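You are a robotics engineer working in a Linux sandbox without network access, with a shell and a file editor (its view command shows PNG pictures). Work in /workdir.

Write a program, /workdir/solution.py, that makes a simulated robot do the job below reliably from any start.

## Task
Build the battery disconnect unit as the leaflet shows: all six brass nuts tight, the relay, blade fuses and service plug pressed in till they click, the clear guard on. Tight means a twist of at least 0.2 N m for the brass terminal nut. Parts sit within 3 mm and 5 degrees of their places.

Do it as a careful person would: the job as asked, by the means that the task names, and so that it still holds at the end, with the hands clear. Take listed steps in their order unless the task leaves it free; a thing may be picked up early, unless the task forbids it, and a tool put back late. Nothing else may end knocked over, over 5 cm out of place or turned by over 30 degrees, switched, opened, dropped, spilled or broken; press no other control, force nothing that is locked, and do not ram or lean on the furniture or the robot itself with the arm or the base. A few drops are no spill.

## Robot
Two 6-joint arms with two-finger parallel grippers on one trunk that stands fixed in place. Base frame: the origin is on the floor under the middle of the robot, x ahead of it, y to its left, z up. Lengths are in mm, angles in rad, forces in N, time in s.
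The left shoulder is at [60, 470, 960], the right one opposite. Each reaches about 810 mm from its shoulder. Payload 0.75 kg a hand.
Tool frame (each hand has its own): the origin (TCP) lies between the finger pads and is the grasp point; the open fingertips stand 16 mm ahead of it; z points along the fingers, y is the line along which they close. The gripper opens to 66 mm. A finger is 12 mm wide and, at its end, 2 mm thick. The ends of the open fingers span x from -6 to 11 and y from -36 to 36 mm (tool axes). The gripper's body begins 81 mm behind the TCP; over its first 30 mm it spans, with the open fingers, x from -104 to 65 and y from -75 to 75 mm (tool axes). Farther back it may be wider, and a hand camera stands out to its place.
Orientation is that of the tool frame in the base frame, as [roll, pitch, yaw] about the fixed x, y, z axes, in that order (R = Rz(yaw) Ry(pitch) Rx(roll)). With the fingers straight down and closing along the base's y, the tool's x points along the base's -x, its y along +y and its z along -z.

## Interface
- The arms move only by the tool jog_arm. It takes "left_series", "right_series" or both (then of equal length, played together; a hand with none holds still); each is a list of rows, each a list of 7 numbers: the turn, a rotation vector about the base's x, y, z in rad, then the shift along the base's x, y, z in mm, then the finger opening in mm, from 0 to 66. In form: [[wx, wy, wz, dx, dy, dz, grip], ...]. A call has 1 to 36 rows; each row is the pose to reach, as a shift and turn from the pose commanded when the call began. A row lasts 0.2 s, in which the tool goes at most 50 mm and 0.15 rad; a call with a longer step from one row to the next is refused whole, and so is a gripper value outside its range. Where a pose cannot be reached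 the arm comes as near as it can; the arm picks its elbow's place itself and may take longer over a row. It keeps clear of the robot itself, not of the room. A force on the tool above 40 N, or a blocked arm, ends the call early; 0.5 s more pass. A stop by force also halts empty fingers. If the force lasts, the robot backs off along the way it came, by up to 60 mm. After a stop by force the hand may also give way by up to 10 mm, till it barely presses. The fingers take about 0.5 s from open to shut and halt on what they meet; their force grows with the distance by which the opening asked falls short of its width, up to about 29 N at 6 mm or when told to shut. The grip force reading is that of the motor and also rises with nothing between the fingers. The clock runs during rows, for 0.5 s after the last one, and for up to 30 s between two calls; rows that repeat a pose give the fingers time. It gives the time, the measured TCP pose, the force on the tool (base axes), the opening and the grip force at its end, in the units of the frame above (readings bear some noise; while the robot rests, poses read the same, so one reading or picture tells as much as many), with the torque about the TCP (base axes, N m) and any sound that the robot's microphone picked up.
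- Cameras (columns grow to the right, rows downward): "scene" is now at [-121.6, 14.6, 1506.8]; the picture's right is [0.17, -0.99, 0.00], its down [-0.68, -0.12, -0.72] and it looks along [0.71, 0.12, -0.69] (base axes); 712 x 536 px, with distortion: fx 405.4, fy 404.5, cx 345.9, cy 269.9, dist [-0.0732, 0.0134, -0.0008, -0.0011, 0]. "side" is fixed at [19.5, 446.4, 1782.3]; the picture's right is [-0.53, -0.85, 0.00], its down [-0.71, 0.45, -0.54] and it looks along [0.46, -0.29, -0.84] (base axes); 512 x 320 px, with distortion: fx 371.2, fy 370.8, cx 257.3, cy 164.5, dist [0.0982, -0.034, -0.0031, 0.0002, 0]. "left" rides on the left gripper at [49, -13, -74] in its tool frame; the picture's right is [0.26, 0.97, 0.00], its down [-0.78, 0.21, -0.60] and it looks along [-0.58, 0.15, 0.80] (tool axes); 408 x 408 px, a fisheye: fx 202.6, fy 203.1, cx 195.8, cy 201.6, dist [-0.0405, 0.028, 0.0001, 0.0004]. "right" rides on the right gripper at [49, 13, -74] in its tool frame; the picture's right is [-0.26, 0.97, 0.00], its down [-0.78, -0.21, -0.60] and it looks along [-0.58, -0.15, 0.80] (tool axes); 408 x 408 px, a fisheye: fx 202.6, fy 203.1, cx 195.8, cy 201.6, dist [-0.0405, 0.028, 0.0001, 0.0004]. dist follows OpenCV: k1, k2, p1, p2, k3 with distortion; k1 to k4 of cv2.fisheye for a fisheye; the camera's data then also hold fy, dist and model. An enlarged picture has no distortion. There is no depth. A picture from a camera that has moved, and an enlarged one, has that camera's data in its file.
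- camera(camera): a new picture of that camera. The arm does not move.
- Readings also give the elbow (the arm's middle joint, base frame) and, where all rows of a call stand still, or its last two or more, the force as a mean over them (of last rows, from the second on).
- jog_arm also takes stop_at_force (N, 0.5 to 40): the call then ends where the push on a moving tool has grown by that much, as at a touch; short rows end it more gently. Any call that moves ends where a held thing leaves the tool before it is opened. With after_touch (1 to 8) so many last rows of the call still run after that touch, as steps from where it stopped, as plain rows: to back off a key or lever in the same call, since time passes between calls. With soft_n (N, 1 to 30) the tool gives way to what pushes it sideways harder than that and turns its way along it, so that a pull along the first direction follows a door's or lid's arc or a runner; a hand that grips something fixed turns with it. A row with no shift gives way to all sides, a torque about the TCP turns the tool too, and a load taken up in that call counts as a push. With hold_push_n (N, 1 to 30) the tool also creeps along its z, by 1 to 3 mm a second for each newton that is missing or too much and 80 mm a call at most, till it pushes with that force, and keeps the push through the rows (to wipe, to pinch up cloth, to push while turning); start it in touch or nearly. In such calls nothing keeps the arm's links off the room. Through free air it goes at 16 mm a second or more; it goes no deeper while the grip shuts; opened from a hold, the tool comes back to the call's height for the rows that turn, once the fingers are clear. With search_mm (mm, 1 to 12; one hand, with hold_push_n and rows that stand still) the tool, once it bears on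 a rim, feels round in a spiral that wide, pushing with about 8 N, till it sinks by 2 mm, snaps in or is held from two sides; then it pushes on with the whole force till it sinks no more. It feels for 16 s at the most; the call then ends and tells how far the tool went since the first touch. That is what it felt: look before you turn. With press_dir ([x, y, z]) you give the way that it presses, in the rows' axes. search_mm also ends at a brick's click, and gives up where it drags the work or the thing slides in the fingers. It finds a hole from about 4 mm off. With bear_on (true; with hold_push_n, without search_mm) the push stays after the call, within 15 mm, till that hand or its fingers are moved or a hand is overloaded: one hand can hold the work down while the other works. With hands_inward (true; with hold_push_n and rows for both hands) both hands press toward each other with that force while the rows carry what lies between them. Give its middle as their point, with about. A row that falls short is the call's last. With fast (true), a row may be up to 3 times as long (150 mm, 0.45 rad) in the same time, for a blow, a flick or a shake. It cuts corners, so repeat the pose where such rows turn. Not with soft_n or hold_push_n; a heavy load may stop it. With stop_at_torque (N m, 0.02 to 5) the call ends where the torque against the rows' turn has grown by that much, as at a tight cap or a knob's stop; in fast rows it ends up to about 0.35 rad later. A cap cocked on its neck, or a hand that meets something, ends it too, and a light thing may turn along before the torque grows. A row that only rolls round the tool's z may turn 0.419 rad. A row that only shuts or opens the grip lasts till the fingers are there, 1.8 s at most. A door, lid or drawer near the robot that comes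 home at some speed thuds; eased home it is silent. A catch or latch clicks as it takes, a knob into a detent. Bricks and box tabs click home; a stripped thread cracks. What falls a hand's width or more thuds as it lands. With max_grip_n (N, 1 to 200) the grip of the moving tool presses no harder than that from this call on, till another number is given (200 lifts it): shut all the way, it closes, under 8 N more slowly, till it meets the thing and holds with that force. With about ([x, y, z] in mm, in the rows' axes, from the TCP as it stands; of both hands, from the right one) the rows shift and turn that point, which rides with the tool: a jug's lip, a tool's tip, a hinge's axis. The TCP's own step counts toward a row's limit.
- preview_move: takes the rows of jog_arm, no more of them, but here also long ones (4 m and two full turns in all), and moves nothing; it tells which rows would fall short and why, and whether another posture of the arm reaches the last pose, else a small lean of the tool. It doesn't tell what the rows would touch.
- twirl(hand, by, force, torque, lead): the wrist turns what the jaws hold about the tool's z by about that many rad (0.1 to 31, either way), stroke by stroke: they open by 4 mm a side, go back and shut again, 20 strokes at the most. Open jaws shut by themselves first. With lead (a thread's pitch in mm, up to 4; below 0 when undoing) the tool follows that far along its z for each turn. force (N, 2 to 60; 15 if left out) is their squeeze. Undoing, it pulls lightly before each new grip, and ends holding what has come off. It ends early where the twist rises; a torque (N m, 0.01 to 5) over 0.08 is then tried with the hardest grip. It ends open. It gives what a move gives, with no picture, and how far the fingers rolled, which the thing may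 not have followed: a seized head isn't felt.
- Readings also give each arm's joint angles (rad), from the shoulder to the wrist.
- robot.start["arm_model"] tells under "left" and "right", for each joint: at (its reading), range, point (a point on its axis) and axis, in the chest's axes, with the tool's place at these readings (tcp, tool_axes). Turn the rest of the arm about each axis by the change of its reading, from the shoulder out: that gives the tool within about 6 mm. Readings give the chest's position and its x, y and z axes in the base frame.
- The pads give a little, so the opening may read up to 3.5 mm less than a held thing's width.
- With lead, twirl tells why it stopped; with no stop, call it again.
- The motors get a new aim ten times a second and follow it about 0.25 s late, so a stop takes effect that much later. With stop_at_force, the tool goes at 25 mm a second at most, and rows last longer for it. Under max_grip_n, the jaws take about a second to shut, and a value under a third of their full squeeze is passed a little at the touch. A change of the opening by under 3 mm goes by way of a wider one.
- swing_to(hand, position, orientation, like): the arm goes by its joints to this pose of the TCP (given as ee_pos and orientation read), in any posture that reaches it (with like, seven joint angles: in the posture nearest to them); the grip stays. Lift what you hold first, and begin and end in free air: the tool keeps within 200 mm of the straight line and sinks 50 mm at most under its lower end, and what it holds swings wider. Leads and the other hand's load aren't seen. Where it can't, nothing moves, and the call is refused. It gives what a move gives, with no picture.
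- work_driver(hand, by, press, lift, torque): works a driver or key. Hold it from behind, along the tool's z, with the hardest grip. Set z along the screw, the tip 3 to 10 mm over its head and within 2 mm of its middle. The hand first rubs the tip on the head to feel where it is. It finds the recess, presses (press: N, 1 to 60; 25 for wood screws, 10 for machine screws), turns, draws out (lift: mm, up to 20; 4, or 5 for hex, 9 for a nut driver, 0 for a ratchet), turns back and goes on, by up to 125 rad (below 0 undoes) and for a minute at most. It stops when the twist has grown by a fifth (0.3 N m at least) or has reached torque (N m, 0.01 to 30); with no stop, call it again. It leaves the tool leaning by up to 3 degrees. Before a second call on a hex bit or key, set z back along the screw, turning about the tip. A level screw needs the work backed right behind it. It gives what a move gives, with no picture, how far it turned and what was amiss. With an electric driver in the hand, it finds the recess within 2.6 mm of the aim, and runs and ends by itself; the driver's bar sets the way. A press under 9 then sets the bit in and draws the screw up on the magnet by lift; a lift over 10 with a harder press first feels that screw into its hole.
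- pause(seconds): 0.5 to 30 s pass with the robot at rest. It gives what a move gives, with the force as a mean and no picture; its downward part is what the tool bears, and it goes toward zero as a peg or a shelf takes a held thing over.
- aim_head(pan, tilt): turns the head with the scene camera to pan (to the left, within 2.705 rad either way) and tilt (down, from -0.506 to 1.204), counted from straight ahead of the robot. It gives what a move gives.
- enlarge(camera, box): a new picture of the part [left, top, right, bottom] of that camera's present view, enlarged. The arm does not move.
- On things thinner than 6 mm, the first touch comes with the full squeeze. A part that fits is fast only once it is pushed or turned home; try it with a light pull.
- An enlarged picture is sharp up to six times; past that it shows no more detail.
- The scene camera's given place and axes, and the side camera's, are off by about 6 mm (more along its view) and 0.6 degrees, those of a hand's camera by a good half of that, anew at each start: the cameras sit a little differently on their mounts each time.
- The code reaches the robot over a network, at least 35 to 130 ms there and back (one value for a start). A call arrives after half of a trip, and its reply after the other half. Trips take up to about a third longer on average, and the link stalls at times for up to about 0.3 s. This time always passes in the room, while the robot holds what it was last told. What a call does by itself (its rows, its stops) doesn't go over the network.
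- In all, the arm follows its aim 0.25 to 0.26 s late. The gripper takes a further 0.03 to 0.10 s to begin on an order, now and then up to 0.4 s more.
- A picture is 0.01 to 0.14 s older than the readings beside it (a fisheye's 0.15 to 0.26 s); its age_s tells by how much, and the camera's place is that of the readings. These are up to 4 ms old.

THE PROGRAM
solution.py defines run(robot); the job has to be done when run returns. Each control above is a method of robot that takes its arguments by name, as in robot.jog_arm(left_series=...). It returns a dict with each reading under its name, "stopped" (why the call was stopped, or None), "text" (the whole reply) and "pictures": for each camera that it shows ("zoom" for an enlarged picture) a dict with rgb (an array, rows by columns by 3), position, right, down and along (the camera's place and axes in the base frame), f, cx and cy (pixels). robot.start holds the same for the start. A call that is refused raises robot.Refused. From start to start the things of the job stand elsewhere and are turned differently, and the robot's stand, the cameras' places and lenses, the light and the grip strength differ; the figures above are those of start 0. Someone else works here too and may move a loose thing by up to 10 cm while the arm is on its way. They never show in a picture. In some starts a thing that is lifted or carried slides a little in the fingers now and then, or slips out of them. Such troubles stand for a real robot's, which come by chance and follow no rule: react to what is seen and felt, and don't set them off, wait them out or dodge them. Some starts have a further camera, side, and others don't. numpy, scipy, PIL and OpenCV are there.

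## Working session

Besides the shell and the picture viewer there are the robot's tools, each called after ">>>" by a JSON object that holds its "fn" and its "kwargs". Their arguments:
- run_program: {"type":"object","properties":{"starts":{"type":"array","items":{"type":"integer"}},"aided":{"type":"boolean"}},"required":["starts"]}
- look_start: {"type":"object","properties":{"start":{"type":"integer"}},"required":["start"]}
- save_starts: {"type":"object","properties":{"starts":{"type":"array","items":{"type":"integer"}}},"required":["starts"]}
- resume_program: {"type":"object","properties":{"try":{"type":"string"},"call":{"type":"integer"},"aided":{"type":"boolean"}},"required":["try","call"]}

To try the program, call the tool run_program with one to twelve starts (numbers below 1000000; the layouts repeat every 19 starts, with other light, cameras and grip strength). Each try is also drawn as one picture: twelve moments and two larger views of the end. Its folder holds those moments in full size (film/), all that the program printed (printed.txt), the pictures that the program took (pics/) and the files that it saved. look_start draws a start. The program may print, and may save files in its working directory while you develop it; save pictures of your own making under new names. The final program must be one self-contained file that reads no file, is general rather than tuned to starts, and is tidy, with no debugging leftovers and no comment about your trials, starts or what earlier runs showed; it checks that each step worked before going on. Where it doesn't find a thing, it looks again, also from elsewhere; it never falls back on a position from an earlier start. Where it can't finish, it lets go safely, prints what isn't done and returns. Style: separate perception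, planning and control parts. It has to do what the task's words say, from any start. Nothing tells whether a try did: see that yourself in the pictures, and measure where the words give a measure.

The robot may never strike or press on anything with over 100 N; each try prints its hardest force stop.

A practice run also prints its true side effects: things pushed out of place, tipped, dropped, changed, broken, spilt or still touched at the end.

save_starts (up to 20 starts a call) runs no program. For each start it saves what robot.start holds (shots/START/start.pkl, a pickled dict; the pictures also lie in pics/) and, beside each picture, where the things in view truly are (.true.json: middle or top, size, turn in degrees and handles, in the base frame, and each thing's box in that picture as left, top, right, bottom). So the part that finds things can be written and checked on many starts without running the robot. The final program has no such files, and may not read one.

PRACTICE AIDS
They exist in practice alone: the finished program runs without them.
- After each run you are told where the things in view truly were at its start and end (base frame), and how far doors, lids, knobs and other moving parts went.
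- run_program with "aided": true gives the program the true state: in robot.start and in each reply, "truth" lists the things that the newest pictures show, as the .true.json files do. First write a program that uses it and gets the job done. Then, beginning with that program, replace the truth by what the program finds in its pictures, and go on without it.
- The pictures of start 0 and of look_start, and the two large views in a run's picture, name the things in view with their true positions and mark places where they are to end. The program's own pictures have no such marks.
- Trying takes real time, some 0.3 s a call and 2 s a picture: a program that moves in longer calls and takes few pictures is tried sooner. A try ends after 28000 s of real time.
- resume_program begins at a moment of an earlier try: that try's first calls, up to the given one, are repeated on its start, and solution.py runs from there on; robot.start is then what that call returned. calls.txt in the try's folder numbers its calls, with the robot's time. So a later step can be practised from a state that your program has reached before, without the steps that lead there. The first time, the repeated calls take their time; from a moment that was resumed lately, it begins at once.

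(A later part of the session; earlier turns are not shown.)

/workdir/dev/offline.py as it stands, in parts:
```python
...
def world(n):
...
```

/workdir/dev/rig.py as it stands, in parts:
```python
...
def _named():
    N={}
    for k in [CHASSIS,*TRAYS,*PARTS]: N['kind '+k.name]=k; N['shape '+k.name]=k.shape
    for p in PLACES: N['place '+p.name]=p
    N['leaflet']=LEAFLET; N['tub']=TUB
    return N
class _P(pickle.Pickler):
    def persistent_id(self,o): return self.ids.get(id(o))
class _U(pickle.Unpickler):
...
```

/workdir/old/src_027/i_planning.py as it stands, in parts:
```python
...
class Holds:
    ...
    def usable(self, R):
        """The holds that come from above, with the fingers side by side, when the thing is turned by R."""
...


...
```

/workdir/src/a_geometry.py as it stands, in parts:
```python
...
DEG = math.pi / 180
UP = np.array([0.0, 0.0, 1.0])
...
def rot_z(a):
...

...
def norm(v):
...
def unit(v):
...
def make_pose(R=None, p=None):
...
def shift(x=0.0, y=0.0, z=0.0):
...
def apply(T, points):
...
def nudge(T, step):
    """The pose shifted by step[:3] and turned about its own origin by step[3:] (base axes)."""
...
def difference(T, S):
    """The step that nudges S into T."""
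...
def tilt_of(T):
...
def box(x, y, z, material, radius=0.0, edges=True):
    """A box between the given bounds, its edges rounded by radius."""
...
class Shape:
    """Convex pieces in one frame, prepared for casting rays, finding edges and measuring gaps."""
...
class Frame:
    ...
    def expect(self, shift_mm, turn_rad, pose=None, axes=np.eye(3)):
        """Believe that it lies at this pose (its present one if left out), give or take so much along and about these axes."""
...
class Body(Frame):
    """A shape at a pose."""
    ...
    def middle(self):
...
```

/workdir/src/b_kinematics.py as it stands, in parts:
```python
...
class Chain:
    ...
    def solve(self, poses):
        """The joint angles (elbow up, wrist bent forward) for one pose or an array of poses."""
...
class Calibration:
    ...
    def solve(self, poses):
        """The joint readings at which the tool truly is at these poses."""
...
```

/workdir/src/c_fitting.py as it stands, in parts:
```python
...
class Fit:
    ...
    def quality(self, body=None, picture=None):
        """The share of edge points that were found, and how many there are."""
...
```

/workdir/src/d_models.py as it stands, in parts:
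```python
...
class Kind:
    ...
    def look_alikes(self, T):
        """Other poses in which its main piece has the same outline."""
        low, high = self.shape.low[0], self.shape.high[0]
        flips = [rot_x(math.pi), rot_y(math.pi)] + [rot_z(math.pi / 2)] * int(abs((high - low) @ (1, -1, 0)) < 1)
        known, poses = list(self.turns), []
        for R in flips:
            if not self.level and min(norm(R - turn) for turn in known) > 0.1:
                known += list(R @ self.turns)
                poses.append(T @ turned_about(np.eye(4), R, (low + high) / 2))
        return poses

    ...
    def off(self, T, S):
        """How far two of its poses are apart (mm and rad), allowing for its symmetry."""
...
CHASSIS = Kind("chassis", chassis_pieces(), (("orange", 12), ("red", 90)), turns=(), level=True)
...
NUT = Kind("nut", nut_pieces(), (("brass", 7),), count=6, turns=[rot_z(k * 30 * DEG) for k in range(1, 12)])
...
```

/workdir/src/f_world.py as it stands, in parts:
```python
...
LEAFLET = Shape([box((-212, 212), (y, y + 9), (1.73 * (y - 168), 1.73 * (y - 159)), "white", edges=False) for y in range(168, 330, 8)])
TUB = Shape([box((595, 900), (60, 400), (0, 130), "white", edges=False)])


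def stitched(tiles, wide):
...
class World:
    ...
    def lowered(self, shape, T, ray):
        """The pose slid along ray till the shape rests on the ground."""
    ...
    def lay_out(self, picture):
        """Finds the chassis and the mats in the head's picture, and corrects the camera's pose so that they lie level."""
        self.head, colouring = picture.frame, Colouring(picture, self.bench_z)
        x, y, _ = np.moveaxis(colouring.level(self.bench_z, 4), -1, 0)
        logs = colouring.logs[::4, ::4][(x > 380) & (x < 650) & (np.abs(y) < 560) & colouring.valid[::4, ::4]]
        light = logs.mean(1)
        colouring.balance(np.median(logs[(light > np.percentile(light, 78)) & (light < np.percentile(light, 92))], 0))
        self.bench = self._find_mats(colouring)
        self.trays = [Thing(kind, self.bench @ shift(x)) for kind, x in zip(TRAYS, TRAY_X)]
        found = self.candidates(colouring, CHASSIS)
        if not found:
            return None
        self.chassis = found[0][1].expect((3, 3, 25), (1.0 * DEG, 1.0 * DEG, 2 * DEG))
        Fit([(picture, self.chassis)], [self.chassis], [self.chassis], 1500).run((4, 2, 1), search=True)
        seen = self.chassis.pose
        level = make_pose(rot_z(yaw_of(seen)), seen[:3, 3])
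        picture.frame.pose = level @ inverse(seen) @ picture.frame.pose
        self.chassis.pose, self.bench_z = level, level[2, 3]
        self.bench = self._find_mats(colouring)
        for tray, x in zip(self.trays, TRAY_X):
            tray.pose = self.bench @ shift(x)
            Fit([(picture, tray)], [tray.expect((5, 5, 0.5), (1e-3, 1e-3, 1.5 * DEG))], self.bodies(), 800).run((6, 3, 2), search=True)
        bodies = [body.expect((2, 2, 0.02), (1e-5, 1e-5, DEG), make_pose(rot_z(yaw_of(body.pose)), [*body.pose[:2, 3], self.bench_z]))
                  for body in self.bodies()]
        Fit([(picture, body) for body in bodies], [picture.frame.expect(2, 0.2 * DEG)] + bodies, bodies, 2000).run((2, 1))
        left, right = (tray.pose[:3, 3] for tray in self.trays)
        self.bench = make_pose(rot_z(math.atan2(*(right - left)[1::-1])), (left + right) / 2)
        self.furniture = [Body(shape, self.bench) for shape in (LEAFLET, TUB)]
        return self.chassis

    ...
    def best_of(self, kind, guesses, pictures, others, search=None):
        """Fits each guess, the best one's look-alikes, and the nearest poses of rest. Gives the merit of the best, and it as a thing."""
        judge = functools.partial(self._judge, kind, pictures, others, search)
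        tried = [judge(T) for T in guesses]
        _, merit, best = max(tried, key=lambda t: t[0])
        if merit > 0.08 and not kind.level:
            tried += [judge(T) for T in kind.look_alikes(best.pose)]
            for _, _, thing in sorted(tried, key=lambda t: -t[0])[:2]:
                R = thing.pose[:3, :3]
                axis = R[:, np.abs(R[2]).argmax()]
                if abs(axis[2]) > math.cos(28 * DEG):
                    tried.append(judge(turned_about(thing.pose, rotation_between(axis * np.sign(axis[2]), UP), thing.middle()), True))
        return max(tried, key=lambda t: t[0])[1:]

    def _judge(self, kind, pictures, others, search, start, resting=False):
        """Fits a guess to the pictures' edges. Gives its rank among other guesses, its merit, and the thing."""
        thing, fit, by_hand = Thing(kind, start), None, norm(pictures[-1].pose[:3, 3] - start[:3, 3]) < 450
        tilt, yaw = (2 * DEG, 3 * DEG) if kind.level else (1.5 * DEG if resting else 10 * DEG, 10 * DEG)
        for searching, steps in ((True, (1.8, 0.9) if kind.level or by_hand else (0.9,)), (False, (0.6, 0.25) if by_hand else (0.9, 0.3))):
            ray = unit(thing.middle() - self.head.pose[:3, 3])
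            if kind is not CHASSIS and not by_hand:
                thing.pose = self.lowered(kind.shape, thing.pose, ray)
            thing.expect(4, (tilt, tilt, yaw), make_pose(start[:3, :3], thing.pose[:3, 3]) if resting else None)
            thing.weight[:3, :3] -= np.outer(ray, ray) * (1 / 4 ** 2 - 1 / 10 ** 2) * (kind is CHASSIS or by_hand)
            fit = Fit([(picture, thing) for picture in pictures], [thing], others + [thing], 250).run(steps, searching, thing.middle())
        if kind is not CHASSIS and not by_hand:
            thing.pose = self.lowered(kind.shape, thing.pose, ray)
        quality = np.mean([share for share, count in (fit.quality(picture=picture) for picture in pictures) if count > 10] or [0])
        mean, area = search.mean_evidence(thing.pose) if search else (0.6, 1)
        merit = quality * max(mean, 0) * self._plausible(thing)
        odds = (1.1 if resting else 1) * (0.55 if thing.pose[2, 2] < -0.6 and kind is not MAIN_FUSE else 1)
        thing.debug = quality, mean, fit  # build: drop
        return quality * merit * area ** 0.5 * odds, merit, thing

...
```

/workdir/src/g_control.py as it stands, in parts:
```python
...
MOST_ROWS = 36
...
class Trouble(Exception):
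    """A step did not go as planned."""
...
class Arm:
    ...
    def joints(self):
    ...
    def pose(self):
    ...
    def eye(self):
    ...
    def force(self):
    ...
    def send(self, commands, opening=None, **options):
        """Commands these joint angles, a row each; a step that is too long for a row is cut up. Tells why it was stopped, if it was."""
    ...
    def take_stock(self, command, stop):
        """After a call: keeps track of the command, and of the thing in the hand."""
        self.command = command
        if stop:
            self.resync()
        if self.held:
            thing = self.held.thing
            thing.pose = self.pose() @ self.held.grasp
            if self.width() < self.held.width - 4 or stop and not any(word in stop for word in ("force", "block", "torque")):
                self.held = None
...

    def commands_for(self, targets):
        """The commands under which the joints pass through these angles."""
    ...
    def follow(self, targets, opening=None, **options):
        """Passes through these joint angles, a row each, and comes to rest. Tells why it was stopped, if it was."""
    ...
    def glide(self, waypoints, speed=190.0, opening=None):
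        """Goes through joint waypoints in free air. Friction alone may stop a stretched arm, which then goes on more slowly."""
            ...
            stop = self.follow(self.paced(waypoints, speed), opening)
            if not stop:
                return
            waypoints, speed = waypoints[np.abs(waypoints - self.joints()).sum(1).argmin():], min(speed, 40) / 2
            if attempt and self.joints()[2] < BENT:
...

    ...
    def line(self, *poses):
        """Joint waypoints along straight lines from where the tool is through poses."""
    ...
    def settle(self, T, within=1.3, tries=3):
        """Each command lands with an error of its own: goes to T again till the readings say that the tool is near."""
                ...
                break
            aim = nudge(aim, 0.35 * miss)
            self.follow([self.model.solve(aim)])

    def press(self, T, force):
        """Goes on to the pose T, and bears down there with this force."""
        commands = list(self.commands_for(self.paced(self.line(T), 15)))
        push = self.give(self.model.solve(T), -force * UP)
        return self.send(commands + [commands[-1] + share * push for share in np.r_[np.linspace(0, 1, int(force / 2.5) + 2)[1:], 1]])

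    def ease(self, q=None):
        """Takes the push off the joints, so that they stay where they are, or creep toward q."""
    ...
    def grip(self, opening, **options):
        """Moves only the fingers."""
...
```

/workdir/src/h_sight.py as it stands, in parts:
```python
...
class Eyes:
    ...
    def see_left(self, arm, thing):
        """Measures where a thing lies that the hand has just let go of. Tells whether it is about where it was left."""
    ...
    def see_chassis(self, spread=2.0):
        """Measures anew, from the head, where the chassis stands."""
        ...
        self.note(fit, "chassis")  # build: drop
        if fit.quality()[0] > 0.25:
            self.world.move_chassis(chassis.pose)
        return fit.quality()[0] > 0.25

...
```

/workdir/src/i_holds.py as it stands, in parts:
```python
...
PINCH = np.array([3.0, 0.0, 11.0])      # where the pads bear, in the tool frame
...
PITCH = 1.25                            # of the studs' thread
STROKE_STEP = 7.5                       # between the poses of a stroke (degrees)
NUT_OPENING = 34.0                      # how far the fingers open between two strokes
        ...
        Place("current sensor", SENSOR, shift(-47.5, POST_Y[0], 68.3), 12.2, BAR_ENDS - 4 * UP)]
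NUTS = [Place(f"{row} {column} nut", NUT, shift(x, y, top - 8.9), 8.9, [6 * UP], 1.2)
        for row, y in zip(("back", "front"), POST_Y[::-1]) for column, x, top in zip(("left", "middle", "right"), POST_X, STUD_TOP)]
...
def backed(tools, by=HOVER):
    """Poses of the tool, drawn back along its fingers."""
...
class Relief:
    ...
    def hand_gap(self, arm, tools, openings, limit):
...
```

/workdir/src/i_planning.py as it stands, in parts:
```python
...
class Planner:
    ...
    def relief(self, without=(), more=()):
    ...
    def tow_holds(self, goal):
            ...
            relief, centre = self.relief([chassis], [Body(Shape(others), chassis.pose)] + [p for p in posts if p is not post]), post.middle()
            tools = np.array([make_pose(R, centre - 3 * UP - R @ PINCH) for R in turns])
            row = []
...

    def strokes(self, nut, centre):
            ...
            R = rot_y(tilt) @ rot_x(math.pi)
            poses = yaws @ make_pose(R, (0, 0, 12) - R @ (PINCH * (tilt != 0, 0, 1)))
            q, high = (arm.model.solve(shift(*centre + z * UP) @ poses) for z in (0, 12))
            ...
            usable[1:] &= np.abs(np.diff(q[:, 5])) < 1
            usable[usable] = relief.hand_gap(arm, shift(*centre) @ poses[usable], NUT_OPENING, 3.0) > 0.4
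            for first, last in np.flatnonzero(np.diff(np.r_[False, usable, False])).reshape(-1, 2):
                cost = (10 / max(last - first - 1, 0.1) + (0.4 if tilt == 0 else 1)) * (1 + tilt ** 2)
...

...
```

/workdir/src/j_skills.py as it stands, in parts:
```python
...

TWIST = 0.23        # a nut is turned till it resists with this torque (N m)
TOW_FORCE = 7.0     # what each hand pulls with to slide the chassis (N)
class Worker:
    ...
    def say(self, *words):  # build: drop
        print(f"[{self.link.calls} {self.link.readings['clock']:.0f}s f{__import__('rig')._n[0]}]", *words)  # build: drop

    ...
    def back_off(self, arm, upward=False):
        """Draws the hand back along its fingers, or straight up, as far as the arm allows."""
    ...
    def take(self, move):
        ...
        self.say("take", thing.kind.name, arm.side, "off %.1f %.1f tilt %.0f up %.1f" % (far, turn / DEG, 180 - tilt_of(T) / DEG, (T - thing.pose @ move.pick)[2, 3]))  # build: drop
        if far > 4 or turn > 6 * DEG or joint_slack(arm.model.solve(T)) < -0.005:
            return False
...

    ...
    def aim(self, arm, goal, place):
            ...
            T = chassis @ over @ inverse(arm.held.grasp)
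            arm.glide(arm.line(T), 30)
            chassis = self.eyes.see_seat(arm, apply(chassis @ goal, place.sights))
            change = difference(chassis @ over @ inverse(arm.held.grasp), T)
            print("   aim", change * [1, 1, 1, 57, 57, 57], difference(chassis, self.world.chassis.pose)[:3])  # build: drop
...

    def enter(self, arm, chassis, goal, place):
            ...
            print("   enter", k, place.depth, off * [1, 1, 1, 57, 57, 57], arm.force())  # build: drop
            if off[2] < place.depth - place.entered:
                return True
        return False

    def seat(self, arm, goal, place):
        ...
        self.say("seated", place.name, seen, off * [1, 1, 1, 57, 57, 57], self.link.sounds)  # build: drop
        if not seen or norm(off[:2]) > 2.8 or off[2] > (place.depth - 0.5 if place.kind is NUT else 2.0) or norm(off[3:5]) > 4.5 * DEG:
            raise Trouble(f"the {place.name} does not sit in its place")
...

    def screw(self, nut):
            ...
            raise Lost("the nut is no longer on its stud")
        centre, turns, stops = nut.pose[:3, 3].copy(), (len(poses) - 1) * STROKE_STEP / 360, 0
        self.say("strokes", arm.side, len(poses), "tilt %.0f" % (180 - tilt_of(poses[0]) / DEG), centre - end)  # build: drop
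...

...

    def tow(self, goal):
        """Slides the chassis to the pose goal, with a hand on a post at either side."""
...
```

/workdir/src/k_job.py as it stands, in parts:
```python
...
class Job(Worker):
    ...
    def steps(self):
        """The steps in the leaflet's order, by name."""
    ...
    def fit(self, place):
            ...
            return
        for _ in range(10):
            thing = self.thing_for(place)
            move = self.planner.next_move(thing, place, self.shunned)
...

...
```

```bash
cd /workdir; sed -n '1,326p' src/a_geometry.py
```

```text
import functools
import itertools
import math

import cv2
import numpy as np
from scipy.spatial import ConvexHull
from scipy.spatial.transform import Rotation

# ----------------------------------------------------------------------------
# Geometry (lengths in mm, angles in rad, poses as 4 x 4 matrices)
# ----------------------------------------------------------------------------

DEG = math.pi / 180
UP = np.array([0.0, 0.0, 1.0])


def rot_x(a):
    c, s = math.cos(a), math.sin(a)
    return np.array([[1, 0, 0], [0, c, -s], [0, s, c]])


def rot_y(a):
    c, s = math.cos(a), math.sin(a)
    return np.array([[c, 0, s], [0, 1, 0], [-s, 0, c]])


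def rot_z(a):
    c, s = math.cos(a), math.sin(a)
    return np.array([[c, -s, 0], [s, c, 0], [0, 0, 1]])


def rot_exp(w):
    return cv2.Rodrigues(np.asarray(w, float))[0]


def rot_log(R):
    return Rotation.from_matrix(R).as_rotvec()


def norm(v):
    return float(np.linalg.norm(v))


def unit(v):
    v = np.asarray(v, float)
    return v / np.maximum(np.linalg.norm(v, axis=-1, keepdims=True), 1e-12)


def wrap(a):
    return (a + math.pi) % (2 * math.pi) - math.pi


def make_pose(R=None, p=None):
    T = np.eye(4)
    if R is not None:
        T[:3, :3] = R
    if p is not None:
        T[:3, 3] = p
    return T


def shift(x=0.0, y=0.0, z=0.0):
    return make_pose(None, (x, y, z))


def inverse(T):
    return make_pose(T[:3, :3].T, -T[:3, :3].T @ T[:3, 3])


def apply(T, points):
    return np.asarray(points, float) @ T[:3, :3].T + T[:3, 3]


def nudge(T, step):
    """The pose shifted by step[:3] and turned about its own origin by step[3:] (base axes)."""
    return make_pose(rot_exp(step[3:]) @ T[:3, :3], T[:3, 3] + step[:3])


def difference(T, S):
    """The step that nudges S into T."""
    return np.r_[T[:3, 3] - S[:3, 3], rot_log(T[:3, :3] @ S[:3, :3].T)]


def blend(S, T, share):
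    return nudge(S, difference(T, S) * share)


def turned_about(T, R, point):
    return make_pose(R @ T[:3, :3], R @ (T[:3, 3] - point) + point)


def rotation_between(a, b):
    axis = np.cross(a, b)
    if norm(axis) < 1e-9:
        return np.eye(3) if a @ b > 0 else rot_exp(unit(np.cross(a, (0.6, 0.7, 0.4))) * math.pi)
    return rot_exp(unit(axis) * math.atan2(norm(axis), a @ b))


def levelled(R):
    """The rotation R, tipped till its steepest axis stands upright."""
    axis = R[:, np.abs(R[2]).argmax()]
    return rotation_between(axis * np.sign(axis[2]), UP) @ R


def yaw_of(T):
    return math.atan2(T[1, 0], T[0, 0])


def tilt_of(T):
    return math.acos(max(-1.0, min(1.0, T[2, 2])))


# ----------------------------------------------------------------------------
# Shapes: every thing is a set of convex pieces
# ----------------------------------------------------------------------------

COLOURS = {
    "bench": (140, 160, 178), "mat": (80, 90, 105), "black": (22, 24, 28), "slate": (66, 72, 86),
    "white": (195, 200, 210), "cream": (180, 182, 170), "steel": (120, 130, 155), "brass": (150, 130, 40),
    "copper": (135, 82, 50), "orange": (200, 95, 30), "red": (160, 25, 35), "yellow": (200, 185, 30),
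    "green": (35, 135, 60), "blue": (35, 85, 180), "hole": (0, 0, 0), "finger": (20, 20, 22), "clear": (100, 120, 145),
}
MATERIAL = {name: i for i, name in enumerate(COLOURS)}
MOST_PLANES = 28


class Piece:
    """The convex hull of some points. A mark is a flat piece painted on a face that looks along 'face'."""

    def __init__(self, points, material, face=None, edges=True):
        self.points = np.asarray(points, float)
        self.material = MATERIAL[material]
        self.face = None if face is None else np.asarray(face, float)
        self.has_edges = edges

    def moved(self, R=np.eye(3), p=(0, 0, 0)):
        self.points = self.points @ R.T + p
        self.face = None if self.face is None else R @ self.face
        return self

    def hull(self):
        """Its planes, and its edges as (point, point, normal, normal)."""
        if self.face is not None:
            n = len(self.points)
            planes = self._planes(ConvexHull(np.vstack([self.points + 0.05 * self.face, self.points - 0.05 * self.face])))[0]
            return planes, [(i, (i + 1) % n, self.face, self.face) for i in range(n)]
        hull = ConvexHull(self.points)
        planes, index = self._planes(hull)
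        edges = []
        for k, (simplex, neighbours) in enumerate(zip(hull.simplices, hull.neighbors)):
            for j, other in enumerate(neighbours):
                if index[k] < index[other]:
                    edges.append((simplex[j - 1], simplex[j - 2], planes[index[k], :3], planes[index[other], :3]))
        return planes, edges

    @staticmethod
    def _planes(hull):
        same = np.abs(hull.equations[:, None] - hull.equations[None]).max(-1) < 1e-5
        first, index = np.unique(same.argmax(1), return_inverse=True)
        return hull.equations[first], index


def box(x, y, z, material, radius=0.0, edges=True):
    """A box between the given bounds, its edges rounded by radius."""
    low, high = np.array([x, y, z], float).T
    signs = np.array(list(itertools.product((-1, 1), repeat=3)))
    middle, half = (low + high) / 2, (high - low) / 2
    if not radius:
        return Piece(middle + signs * half, material, edges=edges)
    cuts = 0.586 * radius * (1 - np.eye(3))
    return Piece(np.vstack([middle + signs * (half - cut) for cut in cuts]), material, edges=edges)


def span(middle, size):
    return middle - size / 2, middle + size / 2


def ring(x, y, z, diameter, sides):
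    a = np.arange(sides) * 2 * math.pi / sides
    r = diameter / 2 * (1 if sides == 12 else 1 + (math.pi / sides) ** 2 / 3)
    return np.c_[x + r * np.cos(a), y + r * np.sin(a), np.full(sides, z)]


def drum(x, y, z, diameter, material, top_diameter=None, sides=24):
    """An upright cylinder or cone."""
    return Piece(np.vstack([ring(x, y, z[0], diameter, sides), ring(x, y, z[1], top_diameter or diameter, sides)]), material)


def disc(x, y, z, diameter, material, facing=1):
    return Piece(ring(x, y, z, diameter, 16), material, face=UP * facing)


def patch(x, y, z, material, facing=1):
    return Piece([(x[0], y[0], z), (x[1], y[0], z), (x[1], y[1], z), (x[0], y[1], z)], material, face=UP * facing)


class Shape:
    """Convex pieces in one frame, prepared for casting rays, finding edges and measuring gaps."""

    def __init__(self, pieces):
        self.pieces = pieces
        self.points = np.vstack([p.points for p in pieces])
        self.material = np.array([p.material for p in pieces])
        self.solid = np.array([p.face is None for p in pieces])
        self.opaque = self.material != MATERIAL["clear"]
        self.low = np.array([p.points.min(0) for p in pieces]) - 0.06
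        self.high = np.array([p.points.max(0) for p in pieces]) + 0.06
        self.bounds = np.array([self.low.min(0), self.high.max(0)])
        self.middle = self.bounds.mean(0)
        self.hull = self.points[ConvexHull(self.points).vertices]
        self.radius = float(np.linalg.norm(self.points - self.middle, axis=1).max())
        self.planes = np.zeros((len(pieces), MOST_PLANES, 4), np.float32)
        ends, normals, owners, first = [], [], [], 0
        for k, piece in enumerate(pieces):
            planes, edges = piece.hull()
            self.planes[k] = planes[np.arange(MOST_PLANES) % len(planes)]
            for i, j, a, b in edges if piece.has_edges else ():
                ends.append((first + i, first + j))
                normals.append((a, b))
                owners.append(k)
            first += len(piece.points)
        ends, owners = np.array(ends, int).reshape(-1, 2), np.array(owners, int)
        # Where two pieces of one material share an edge there is a seam, and nothing to see.
        keys = np.c_[np.round(self.points[ends].sum(1), 2), self.material[owners]]
        _, key, repeats = np.unique(keys, axis=0, return_inverse=True, return_counts=True)
        single = repeats[key.ravel()] == 1
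        self.edge_ends, self.edge_owner = ends[single], owners[single]
        self.edge_normals = np.array(normals, float).reshape(-1, 2, 3)[single]
        self.edge_sharp = ((self.edge_normals[:, 0] * self.edge_normals[:, 1]).sum(1) < 0.55) | ~self.solid[self.edge_owner]

    def cast(self, origin, directions):
        """For each ray: how far it goes to the first piece (inf for none), and that piece."""
        far, which = np.full(len(directions), np.inf, np.float32), np.zeros(len(directions), np.int16)
        to_middle = (self.middle - origin).astype(directions.dtype)
        along = directions @ to_middle
        near = np.flatnonzero((to_middle @ to_middle - along ** 2 < self.radius ** 2) & (along > -self.radius))
        for first in range(0, len(near), 3000):
            some = near[first:first + 3000]
            ray, t, piece = self._hits(origin, directions[some].astype(np.float32))
            far[some[ray]], which[some[ray]] = t, piece
        return far, which

    def _hits(self, origin, d):
        """Each meeting of a ray and a piece, the farthest first."""
        enter, leave = np.float32(0), np.float32(np.inf)
        for axis in range(3):
            scale = 1 / np.where(np.abs(d[:, axis, None]) < 1e-9, np.float32(1e-9), d[:, axis, None])
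            a = scale * (self.low[:, axis] - origin[axis]).astype(np.float32)
            b = scale * (self.high[:, axis] - origin[axis]).astype(np.float32)
            enter, leave = np.maximum(enter, np.minimum(a, b)), np.minimum(leave, np.maximum(a, b))
        ray, piece = np.nonzero((enter <= leave) & self.opaque)
        slope = np.einsum("npk,nk->np", self.planes[piece, :, :3], d[ray])
        slope[np.abs(slope) < 1e-9] = 1e-9
        t = -(self.planes[:, :, :3] @ origin + self.planes[:, :, 3]).astype(np.float32)[piece] / slope
        enter = np.where(slope < 0, t, 0).max(1)
        hit = np.flatnonzero(enter < np.where(slope > 0, t, np.inf).min(1))
        hit = hit[np.argsort(-enter[hit])]
        return ray[hit], enter[hit], piece[hit]

    @functools.cache
    def skin(self, spacing):
        """Points on the solid pieces about so far apart, their corners and edges first."""
        corners, edges, faces = [self.hull], [], []
        for piece in itertools.compress(self.pieces, self.solid):
            edges += [np.linspace(*piece.points[[i, j]], int(2 * self.radius / spacing) + 2) for i, j, _, _ in piece.hull()[1]]
            for a, b, c in piece.points[ConvexHull(piece.points).simplices]:
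                count = int(1.5 * max(norm(b - a), norm(c - a)) / spacing) + 2
                faces.append(np.linspace(a, np.linspace(b, c, count), count).reshape(-1, 3))
        points = np.vstack(corners + edges + faces)
        return points[np.unique(np.floor(points / spacing), axis=0, return_index=True)[1]]

    def gap(self, points, limit):
        """How far each point lies outside the solid pieces (below 0 inside), up to limit."""
        result = np.full(len(points), float(limit))
        near = np.flatnonzero(((points > self.bounds[0] - limit) & (points < self.bounds[1] + limit)).all(1))
        if len(near):
            p, pieces = points[near], np.flatnonzero(self.solid)
            inside = ((p[:, None] > self.low[pieces] - limit) & (p[:, None] < self.high[pieces] + limit)).all(2)
            point, piece = np.nonzero(inside)
            planes = self.planes[pieces[piece]]
            np.minimum.at(result, near[point], (np.einsum("npk,nk->np", planes[..., :3], p[point]) + planes[..., 3]).max(1))
        return result


class Frame:
    """A pose that is being estimated, with what is believed of it beforehand."""

    def __init__(self, pose):
        self.pose = pose.copy()
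        self.belief = self.weight = self.covariance = None

    def expect(self, shift_mm, turn_rad, pose=None, axes=np.eye(3)):
        """Believe that it lies at this pose (its present one if left out), give or take so much along and about these axes."""
        self.belief, both = (self.pose if pose is None else pose).copy(), np.kron(np.eye(2), axes)
        self.weight = both @ np.diag(1 / np.r_[np.broadcast_to(shift_mm, 3), np.broadcast_to(turn_rad, 3)] ** 2) @ both.T
        return self


class Body(Frame):
    """A shape at a pose."""

    def __init__(self, shape, pose):
        super().__init__(pose)
        self.shape = shape

    def cast(self, origin, directions):
        R = self.pose[:3, :3]
        return self.shape.cast((origin - self.pose[:3, 3]) @ R, directions @ R.astype(directions.dtype))

    def middle(self):
        return apply(self.pose, self.shape.middle)

    def corners(self):
        return apply(self.pose, self.shape.hull)


def cast_rays(bodies, origin, directions):
    """For each ray: the distance to the first thing, its material, and that thing's index (-1 for none)."""
    far = np.full(len(directions), np.inf)
    material, index = np.full(len(directions), MATERIAL["bench"]), np.full(len(directions), -1)
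    for k, body in enumerate(bodies):
        t, piece = body.cast(origin, directions)
        nearer = t < far
        far[nearer], material[nearer], index[nearer] = t[nearer], body.shape.material[piece[nearer]], k
    return far, material, index
```

```bash
cd /workdir; cp -r src old/src_028; ./py - <<'E'
import re
def sub(f,a,b,n=1):
    s=open(f).read(); assert s.count(a)>=1,(f,a); open(f,'w').write(s.replace(a,b) if n==0 else s.replace(a,b,n))
f='src/f_world.py'
sub(f,'''TUB = Shape([box((595, 900), (60, 400), (0, 130), "white", edges=False)])
''','''TUB = Shape([box((595, 900), (60, 400), (0, 130), "white", edges=False)])
DECK = Shape([box((0, 208), (-780, 780), (0, 892), "clear", edges=False)])      # the robot's own, in the base frame, with the berth that the arms give it
''')
sub(f,"self.furniture = [Body(shape, self.bench) for shape in (LEAFLET, TUB)]","self.furniture = [Body(LEAFLET, self.bench), Body(TUB, self.bench), Body(DECK, np.eye(4))]")
sub(f,'''        if merit > 0.08 and not kind.level:''','''        if (merit > 0.08 or self._by_hand(pictures, best.pose)) and not kind.level:''')
sub(f,'''    def _judge(self, kind''','''    @staticmethod
    def _by_hand(pictures, T):
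        return norm(pictures[-1].pose[:3, 3] - T[:3, 3]) < 450

    def _judge(self, kind''')
sub(f,'''None, norm(pictures[-1].pose[:3, 3] - start[:3, 3]) < 450
''','''None, self._by_hand(pictures, start)
        grounded = kind is not CHASSIS and (resting or not by_hand)
''')
sub(f,'''            ray = unit(thing.middle() - self.head.pose[:3, 3])
            if kind is not CHASSIS and not by_hand:
                thing.pose = self.lowered(kind.shape, thing.pose, ray)
            thing.expect(4, (tilt, tilt, yaw), make_pose(start[:3, :3], thing.pose[:3, 3]) if resting else None)
            thing.weight[:3, :3] -= np.outer(ray, ray) * (1 / 4 ** 2 - 1 / 10 ** 2) * (kind is CHASSIS or by_hand)
''','''            ray = unit(thing.middle() - (pictures[-1] if grounded else self.head).pose[:3, 3])
            if grounded:
                thing.pose = self.lowered(kind.shape, thing.pose, ray)
            thing.expect((4, 4, 0.5 if grounded and by_hand else 4), (tilt, tilt, yaw), make_pose(start[:3, :3], thing.pose[:3, 3]) if resting else None)
            thing.weight[:3, :3] -= np.outer(ray, ray) * (1 / 4 ** 2 - 1 / 10 ** 2) * (not grounded)
''')
sub(f,'''        if kind is not CHASSIS and not by_hand:
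            thing.pose = self.lowered(kind.shape, thing.pose, ray)
        quality''','''        if grounded and not by_hand:
            thing.pose = self.lowered(kind.shape, thing.pose, ray)
        quality''')
sub('src/d_models.py',"[rot_z(math.pi / 2)] * int(","[rot_z(math.pi / len(self.turns))] * int(")
f='src/g_control.py'
sub(f,'''stop and not any(word in stop for word in ("force", "block", "torque")):''','''stop and "left the tool" in stop:''')
sub(f,'''            aim = nudge(aim, 0.35 * miss)
            self.follow([self.model.solve(aim)])
''','''            aim = nudge(aim, 0.35 * miss)
            self.follow([self.model.solve(aim)])
        self.confirm(T, 3.5)

    def confirm(self, T, within):
        if norm(difference(T, self.pose())[:3]) > within:
            raise Trouble(f"the {self.side} hand did not get to where it was sent")
''')
sub(f,'''            if not stop:
                return
            waypoints''','''            if not stop:
                return self.confirm(self.model.pose(waypoints[-1]), 12.0)
            waypoints''')
sub('src/i_holds.py',"shift(x, y, top - 8.9), 8.9, [6 * UP], 1.2)","shift(x, y, top - 8.9), 9.8, [6 * UP], 1.3)")
f='src/i_planning.py'
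sub(f,"R @ (PINCH * (tilt != 0, 0, 1)))","R @ PINCH)")
sub(f,'''            usable[usable] = relief.hand_gap(arm, shift(*centre) @ poses[usable], NUT_OPENING, 3.0) > 0.4
''','''            usable[usable] = relief.hand_gap(arm, shift(*centre) @ poses[usable] @ shift(PINCH[0] * (tilt == 0)), NUT_OPENING, 3.0) > 0.4
''')
f='src/j_skills.py'
sub(f,"TWIST = 0.23 ","TWIST = 0.24 ")
sub(f,"turn > 6 * DEG or joint","turn > 9 * DEG or joint")
sub(f,'''            if off[2] < place.depth - place.entered:
''','''            if off[2] < place.depth - place.entered + 0.25 * min(k, 3):
''')
sub(f,'''            arm.glide(arm.line(T), 30)
            chassis =''','''            arm.glide(arm.line(T), 30)
            arm.confirm(T, 4.5)
            chassis =''')
s=open(f).read()
a=s.index("        centre, turns, stops = nut.pose"); b=s.index("    def tow(")
s=s[:a]+'''        centre, upright = nut.pose[:3, 3].copy(), poses[0, 2, 2] < -0.999
        self.say("strokes", arm.side, len(poses), "tilt %.0f" % (180 - tilt_of(poses[0]) / DEG), centre - end)  # build: drop
        arm.glide(arm.line(backed(shift(*centre) @ poses[0], 25), shift(*centre) @ poses[0]), 40)
        turns, stops, drop = 0.0, 0, PITCH * STROKE_STEP / 360
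        while stops < 2 and turns < 10:
            free = int((centre[2] - end[2] - 1.7) / drop)
            brisk = upright and free > 8 and not stops
            stroke = shift(*centre) @ (poses[:free] @ shift(PINCH[0]) if brisk else poses[:MOST_ROWS - 1])
            stops = stops + 1 if self._stroke(arm, stroke, brisk) else 0
            turns += (len(stroke) - 1) * STROKE_STEP / 360
            centre[2] = max(centre[2] - drop * (len(stroke) - 1), end[2])
        self.back_off(arm)
        nut.pose = make_pose(nut.pose[:3, :3], np.r_[centre[:2], end[2]])
        seen = self.eyes.see_left(arm, nut)
        self.say("screwed %.1f turns" % turns, stops, seen, nut.pose[:3, 3] - end)  # build: drop
        if stops < 2 or not seen or nut.pose[2, 3] > end[2] + 2.5:
            raise Trouble(f"the {nut.place.name} did not get tight")

    def _stroke(self, arm, poses, brisk):
        """Turns the nut through these poses of the tool, if brisk by the wrist alone, and goes back with open fingers. Tells whether it resisted."""
        postures = arm.model.solve(poses)
        if np.abs(postures[:, 5] - arm.joints()[5]).argmin():
            arm.follow(postures[:np.abs(postures[:, 5] - arm.joints()[5]).argmin() + 1][::-1])
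        arm.settle(poses[0], 1.6, 2)
        if brisk:
            arm.ease(postures[0])
        arm.grip(0)
        width = arm.width()  # build: drop
        if arm.width() < 20:
            raise Trouble("the fingers missed the nut")
        commands = [np.r_[arm.command[:5], postures[-1, 5]]] if brisk else arm.commands_for(list(postures[1:]) + [postures[-1]])
        stop = arm.send(commands, stop_at_torque=TWIST)
        print("   stroke", brisk, "%.0f/%.0f" % (abs(arm.joints()[5] - postures[0, 5]) / DEG, (len(poses) - 1) * 7.5), width, arm.width(), bool(stop), arm.force(), apply(arm.pose(), PINCH * (not brisk, 0, 1)) - apply(poses[0], PINCH * (not brisk, 0, 1))) if stop or len(poses) > 20 else None  # build: drop
        arm.grip(NUT_OPENING)
        if brisk and not stop:
            arm.send([np.r_[arm.command[:5], postures[0, 5]]])
        return bool(stop) and "force" not in stop

'''+s[b:]
open(f,'w').write(s)
sub(f,"off[2] > (place.depth - 0.5 if place.kind is NUT else 2.0)","off[2] > (place.depth - 0.3 if place.kind is NUT else 2.0)")
sub(f,"{self.link.readings['clock']:.0f}s f","{self.link.readings['clock']:.0f}s c{__import__('time').process_time():.0f} f")
f='src/k_job.py'
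sub(f,'''            return
        for _ in range(10):''','''            return
        self.eyes.see_chassis(1.0)
        for _ in range(10):''')
f='dev/rig.py'
sub(f,"    def persistent_id(self,o): return self.ids.get(id(o))","    def persistent_id(self,o): return 'none' if isinstance(o,(Fit,Picture)) else self.ids.get(id(o))")
sub(f,"N['leaflet']=LEAFLET;","N['none']=None; N['deck']=DECK; N['leaflet']=LEAFLET;")
sub('src/h_sight.py','''        if fit.quality()[0] > 0.25:
            self.world.move''','''        print("   chassis q %.2f" % fit.quality()[0], (difference(chassis.pose, self.world.chassis.pose) * [1, 1, 1, 57, 57, 57])[[0, 1, 5]])  # build: drop
        if fit.quality()[0] > 0.25:
            self.world.move''')
E
grep -n "furniture" dev/offline.py; cat dev/offline.py; cat tmp/p1.py
```

```text
14:    W.head=Frame(A@d['head']); W.furniture=[Body(s,W.bench) for s in (LEAFLET,TUB)]; W.things=[Thing(KINDS[k],A@T) for k,T in d['things']]
23:    names=list(COLOURS); ps=[(apply(b.pose,p.points),COLOURS[names[p.material]] if names[p.material]!='mat' else (170,175,185)) for b in W.bodies()+W.furniture+list(extra) for p in b.shape.pieces]
from rig import *
class FakeArm:
    def __init__(s,side):
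        s.side=side; s.chain=Chain(side); s.held=None; s.opening=66
        cam=make_pose(np.array([[.26*(1 if side=='left' else -1),-.78,-.58],[.97,.21*(1 if side=='left' else -1),.15*(1 if side=='left' else -1)],[0,-.6,.8]]),(49,-13 if side=='left' else 13,-74))
        s.model=Calibration(s.chain,cam); s.q=Worker.rest_posture(s)
    def joints(s): return s.q
    def pose(s): return s.model.pose(s.q)
    def width(s): return s.opening
KINDS={k.name:k for k in PARTS}
def world(n):
    d=pickle.load(open(f'/workdir/tmp/det{n}.pkl','rb')); W=World(); A=shift(z=740-d['bench_z'])
    W.bench_z=740.; W.bench=A@d['bench']; W.chassis=Thing(CHASSIS,A@d['chassis']); W.trays=[Thing(k,A@T) for k,T in zip(TRAYS,d['trays'])]
    W.head=Frame(A@d['head']); W.furniture=[Body(s,W.bench) for s in (LEAFLET,TUB)]; W.things=[Thing(KINDS[k],A@T) for k,T in d['things']]
    for t in W.things: t.pose=W.lowered(t.shape,t.pose,unit(t.middle()-W.head.pose[:3,3]))
    for t in W.of_kind(RESISTOR):
        if t.pose[2,2]<-.5: t.pose=W.lowered(t.shape,turned_about(t.pose,rot_exp(t.pose[:3,0]*math.pi),t.middle()),-UP)
    return W
def topview(W,scale=0.42,extra=(),title=''):
    im=np.full((int(760*scale),int(1400*scale),3),235,np.uint8)
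    def px(p): p=np.asarray(p); return np.round(16*scale*np.stack([700-p[...,1],900-p[...,0]],-1)).astype(np.int32)
    cv2.polylines(im,[px(apply(W.bench,[(BENCH_X[0],BENCH_Y[0],0),(BENCH_X[1],BENCH_Y[0],0),(BENCH_X[1],BENCH_Y[1],0),(BENCH_X[0],BENCH_Y[1],0)]))],True,(0,0,0),1,cv2.LINE_AA,4)
    names=list(COLOURS); ps=[(apply(b.pose,p.points),COLOURS[names[p.material]] if names[p.material]!='mat' else (170,175,185)) for b in W.bodies()+W.furniture+list(extra) for p in b.shape.pieces]
    for P,c in sorted(ps,key=lambda t:t[0][:,2].max()): cv2.fillConvexPoly(im,cv2.convexHull(px(P)),c,cv2.LINE_AA,4)
    for y in (470,-470):
        for r in (575,700): cv2.circle(im,tuple(px((60,y,0))),int(16*scale*r),(255,0,255),1,cv2.LINE_AA,4)
    return label(im,title)
from offline import *
H=functools.cache(Holds)
def tl(T): return '%.0f'%(180-tilt_of(T)/DEG)
def doit(P,thing,move,goal=None):
    arm=move.arm; out=''; other=move.thing is not thing; thing=move.thing
    for a in P.arms:
        if a is not arm: a.q=Worker.rest_posture(a)
    try:
        q=arm.model.solve(backed(thing.pose@move.pick)); P.route(arm,q,move.opening); arm.q=arm.model.solve(shift(z=30)@thing.pose@move.pick)
        q2=arm.model.solve(shift(z=30)@move.goal@move.hold); r=P.route(arm,q2,move.width,(thing,inverse(move.hold))); arm.q=arm.model.solve(backed(move.goal@move.hold))
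    except Trouble as e: out='!ROUTE'
    e=min(arm.model.solve(T)[2] for T in (thing.pose@move.pick,move.goal@move.hold))
    out=arm.side[0].upper()+tl(thing.pose@move.pick)+'>'+tl(move.goal@move.hold)+('(q%.2f)'%e if e<0.95 else '')+('*' if norm(move.pick-move.hold)>1e-6 else '')+out
    thing.pose=move.goal; return ('['+thing.kind.name[:6]+']' if other else '')+out
ORDER=[*BARS,*NUTS,PLATE,*SMALL_PARTS,COVER,SERVICE]
def nm(place): return ''.join(x[:2] if ' ' in place.name else x[:4] for x in place.name.split())
def simulate(W,quiet=False):
    arms=[FakeArm(s) for s in SIDES]; P=Planner(W,arms); P.holds=H
    goal=P.chassis_goal(); lane=P.lane(goal); log=[]; pairs={}; count=0
    from scipy.optimize import linear_sum_assignment
    for kind in PARTS:
        ps=[p for p in ORDER if p.kind is kind]; ts=W.of_kind(kind)
        if ts:
            D=np.array([[norm(t.middle()-(goal@p.pose)[:3,3])**2 for t in ts] for p in ps])
            for i,j in zip(*linear_sum_assignment(D)): pairs[ps[i].name]=ts[j]
    def inl(t): return lane.shape.gap(apply(t.pose,t.shape.skin(5.0)),1).min()<0
    for place in sorted([p for p in ORDER if p.name in pairs],key=lambda p:not inl(pairs[p.name])):
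        t=pairs[place.name]; ends=P.ends(place,goal,P.foreseen(goal,ORDER[:ORDER.index(place)]))[0]; s=''
        for k in range(4):
            m=P.staging_move(t,ends,lane)
            if not m: break
            s+=doit(P,t,m)+' '; count+=1
        if inl(t): s+='INLANE'
        if s.count('>')>2 or 'IN' in s or '*' in s or '!' in s: log.append('A'+nm(place)+' '+s.strip())
    try:
        tools=P.tow_holds(goal); log.append('tow %.2f'%min(a.model.solve(T)[2] for a,T in zip(arms,tools)))
    except Trouble: log.append('tow FAIL')
    W.chassis.pose=goal
    for place in ORDER:
        s=nm(place)+' '
        if place.name not in pairs: continue
        t=pairs[place.name]; G=goal@place.pose; worst=0
        for k in range(5):
            m=P.next_move(t,place); worst=max(worst,P.cost)
            if not m: s+='FAIL'; break
            s+='%.0f:'%P.cost+doit(P,t,m)+' '; count+=1
            if m.final: break
        t.pose=G; t.place=place
        if place.kind is NUT:
            try: a,ps=P.strokes(t,G[:3,3]); s+=f'{a.side[0]}{len(ps)}@{tl(ps[0])}'; worst=max(worst,9*(len(ps)<9))
            except Trouble: s+='STROKEFAIL'; worst=99
        if worst>(8.5 if 'blade' not in place.name else 11) or '!' in s: log.append(s.strip())
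    return f'moves {count} '+'|'.join(log)
if __name__=='__main__':
    for n in map(int,sys.argv[1:]):
        t0=time.process_time(); r=simulate(world(n)); print(n,'%.0fs'%(time.process_time()-t0),r)
```

```bash
cd /workdir; sed -i 's/W.furniture=\[Body(s,W.bench) for s in (LEAFLET,TUB)\]/W.furniture=[Body(s,W.bench) for s in (LEAFLET,TUB)]+[Body(DECK,np.eye(4))]/' dev/offline.py
cat >> dev/rig.py <<'E'
def start_number(): return int(os.getcwd().split('start')[-1])
def go(w):
    import resource,traceback
    try: w.run()
    except Exception: traceback.print_exc(file=sys.stdout); print('CRASH')
    print('rss',resource.getrusage(0).ru_maxrss//1024,'cpu %.0f'%time.process_time()); print('\n'*3+' '*2500)
E
cat > solution.py <<'E'
import sys; sys.path.insert(0,'/workdir/dev')
from rig import *
def run(robot):
    w=Job(robot)
    if start_number() not in (4,6): w.done+=[n for n in w.steps() if 'nut' in n]
    go(w)
E
(./py tmp/p1.py 0 1 2 3 4 5 6 7 8 > tmp/pa.txt &  ./py tmp/p1.py 10 11 12 13 14 17 18 > tmp/pb.txt; wait); cut -c1-260 tmp/pa.txt tmp/pb.txt
```

```text
0 20s moves 27 tow 1.08|baco 14:R46>45(q0.81)*|baminu 2:L3>30 l6@31|grblfu 11:R39>38 3:R52>38
1 15s moves 25 tow 1.38|baco 12:R40>53(q0.70)|grblfu 11:R12>30 4:R45>45
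2 13s moves 24 tow 1.45|mafu 9:R45>46(q0.83)
3 12s moves 22 tow 1.46
4 15s moves 25 tow 1.44
5 15s moves 26 tow 1.39|mafu 12:R36>37(q0.70)|baminu 9:L16>15 4:L38>38 r11@24
6 12s moves 21 tow 1.43
7 19s moves 26 tow 1.37|cuse 11:R33>52 4:R45>45
8 23s moves 31 tow 1.33|baco 15:R39>53(q0.64)*|frco 13:R53>52 1:R30>30|rela 12:R41>45*|blblfu 14:R55>38* 4:R52>38
10 28s moves 33 Afrco R32>30(q0.75)* L0>0|tow 1.29|balenu 3:L37>37 l7@45|resi 17:L29>30(q0.74) 7:L38>52 1:L15>15
11 17s moves 25 tow 1.28|yeblfu 13:R39>52 4:R45>45
12 17s moves 27 tow 1.34|sepl 12:R23>22(q0.75) 3:R45>45
13 12s moves 22 tow 1.47
14 16s moves 27 tow 1.32|balenu 10:L14>15 3:L54>37 l46@0
17 12s moves 21 tow 1.29|baco 10:R47>45(q0.79)*|mafu 9:R38>38(q0.88)|guar 13:L42>37(q0.80)*
18 15s moves 27 tow 1.35|cuse 10:R37>38 4:R45>45
```

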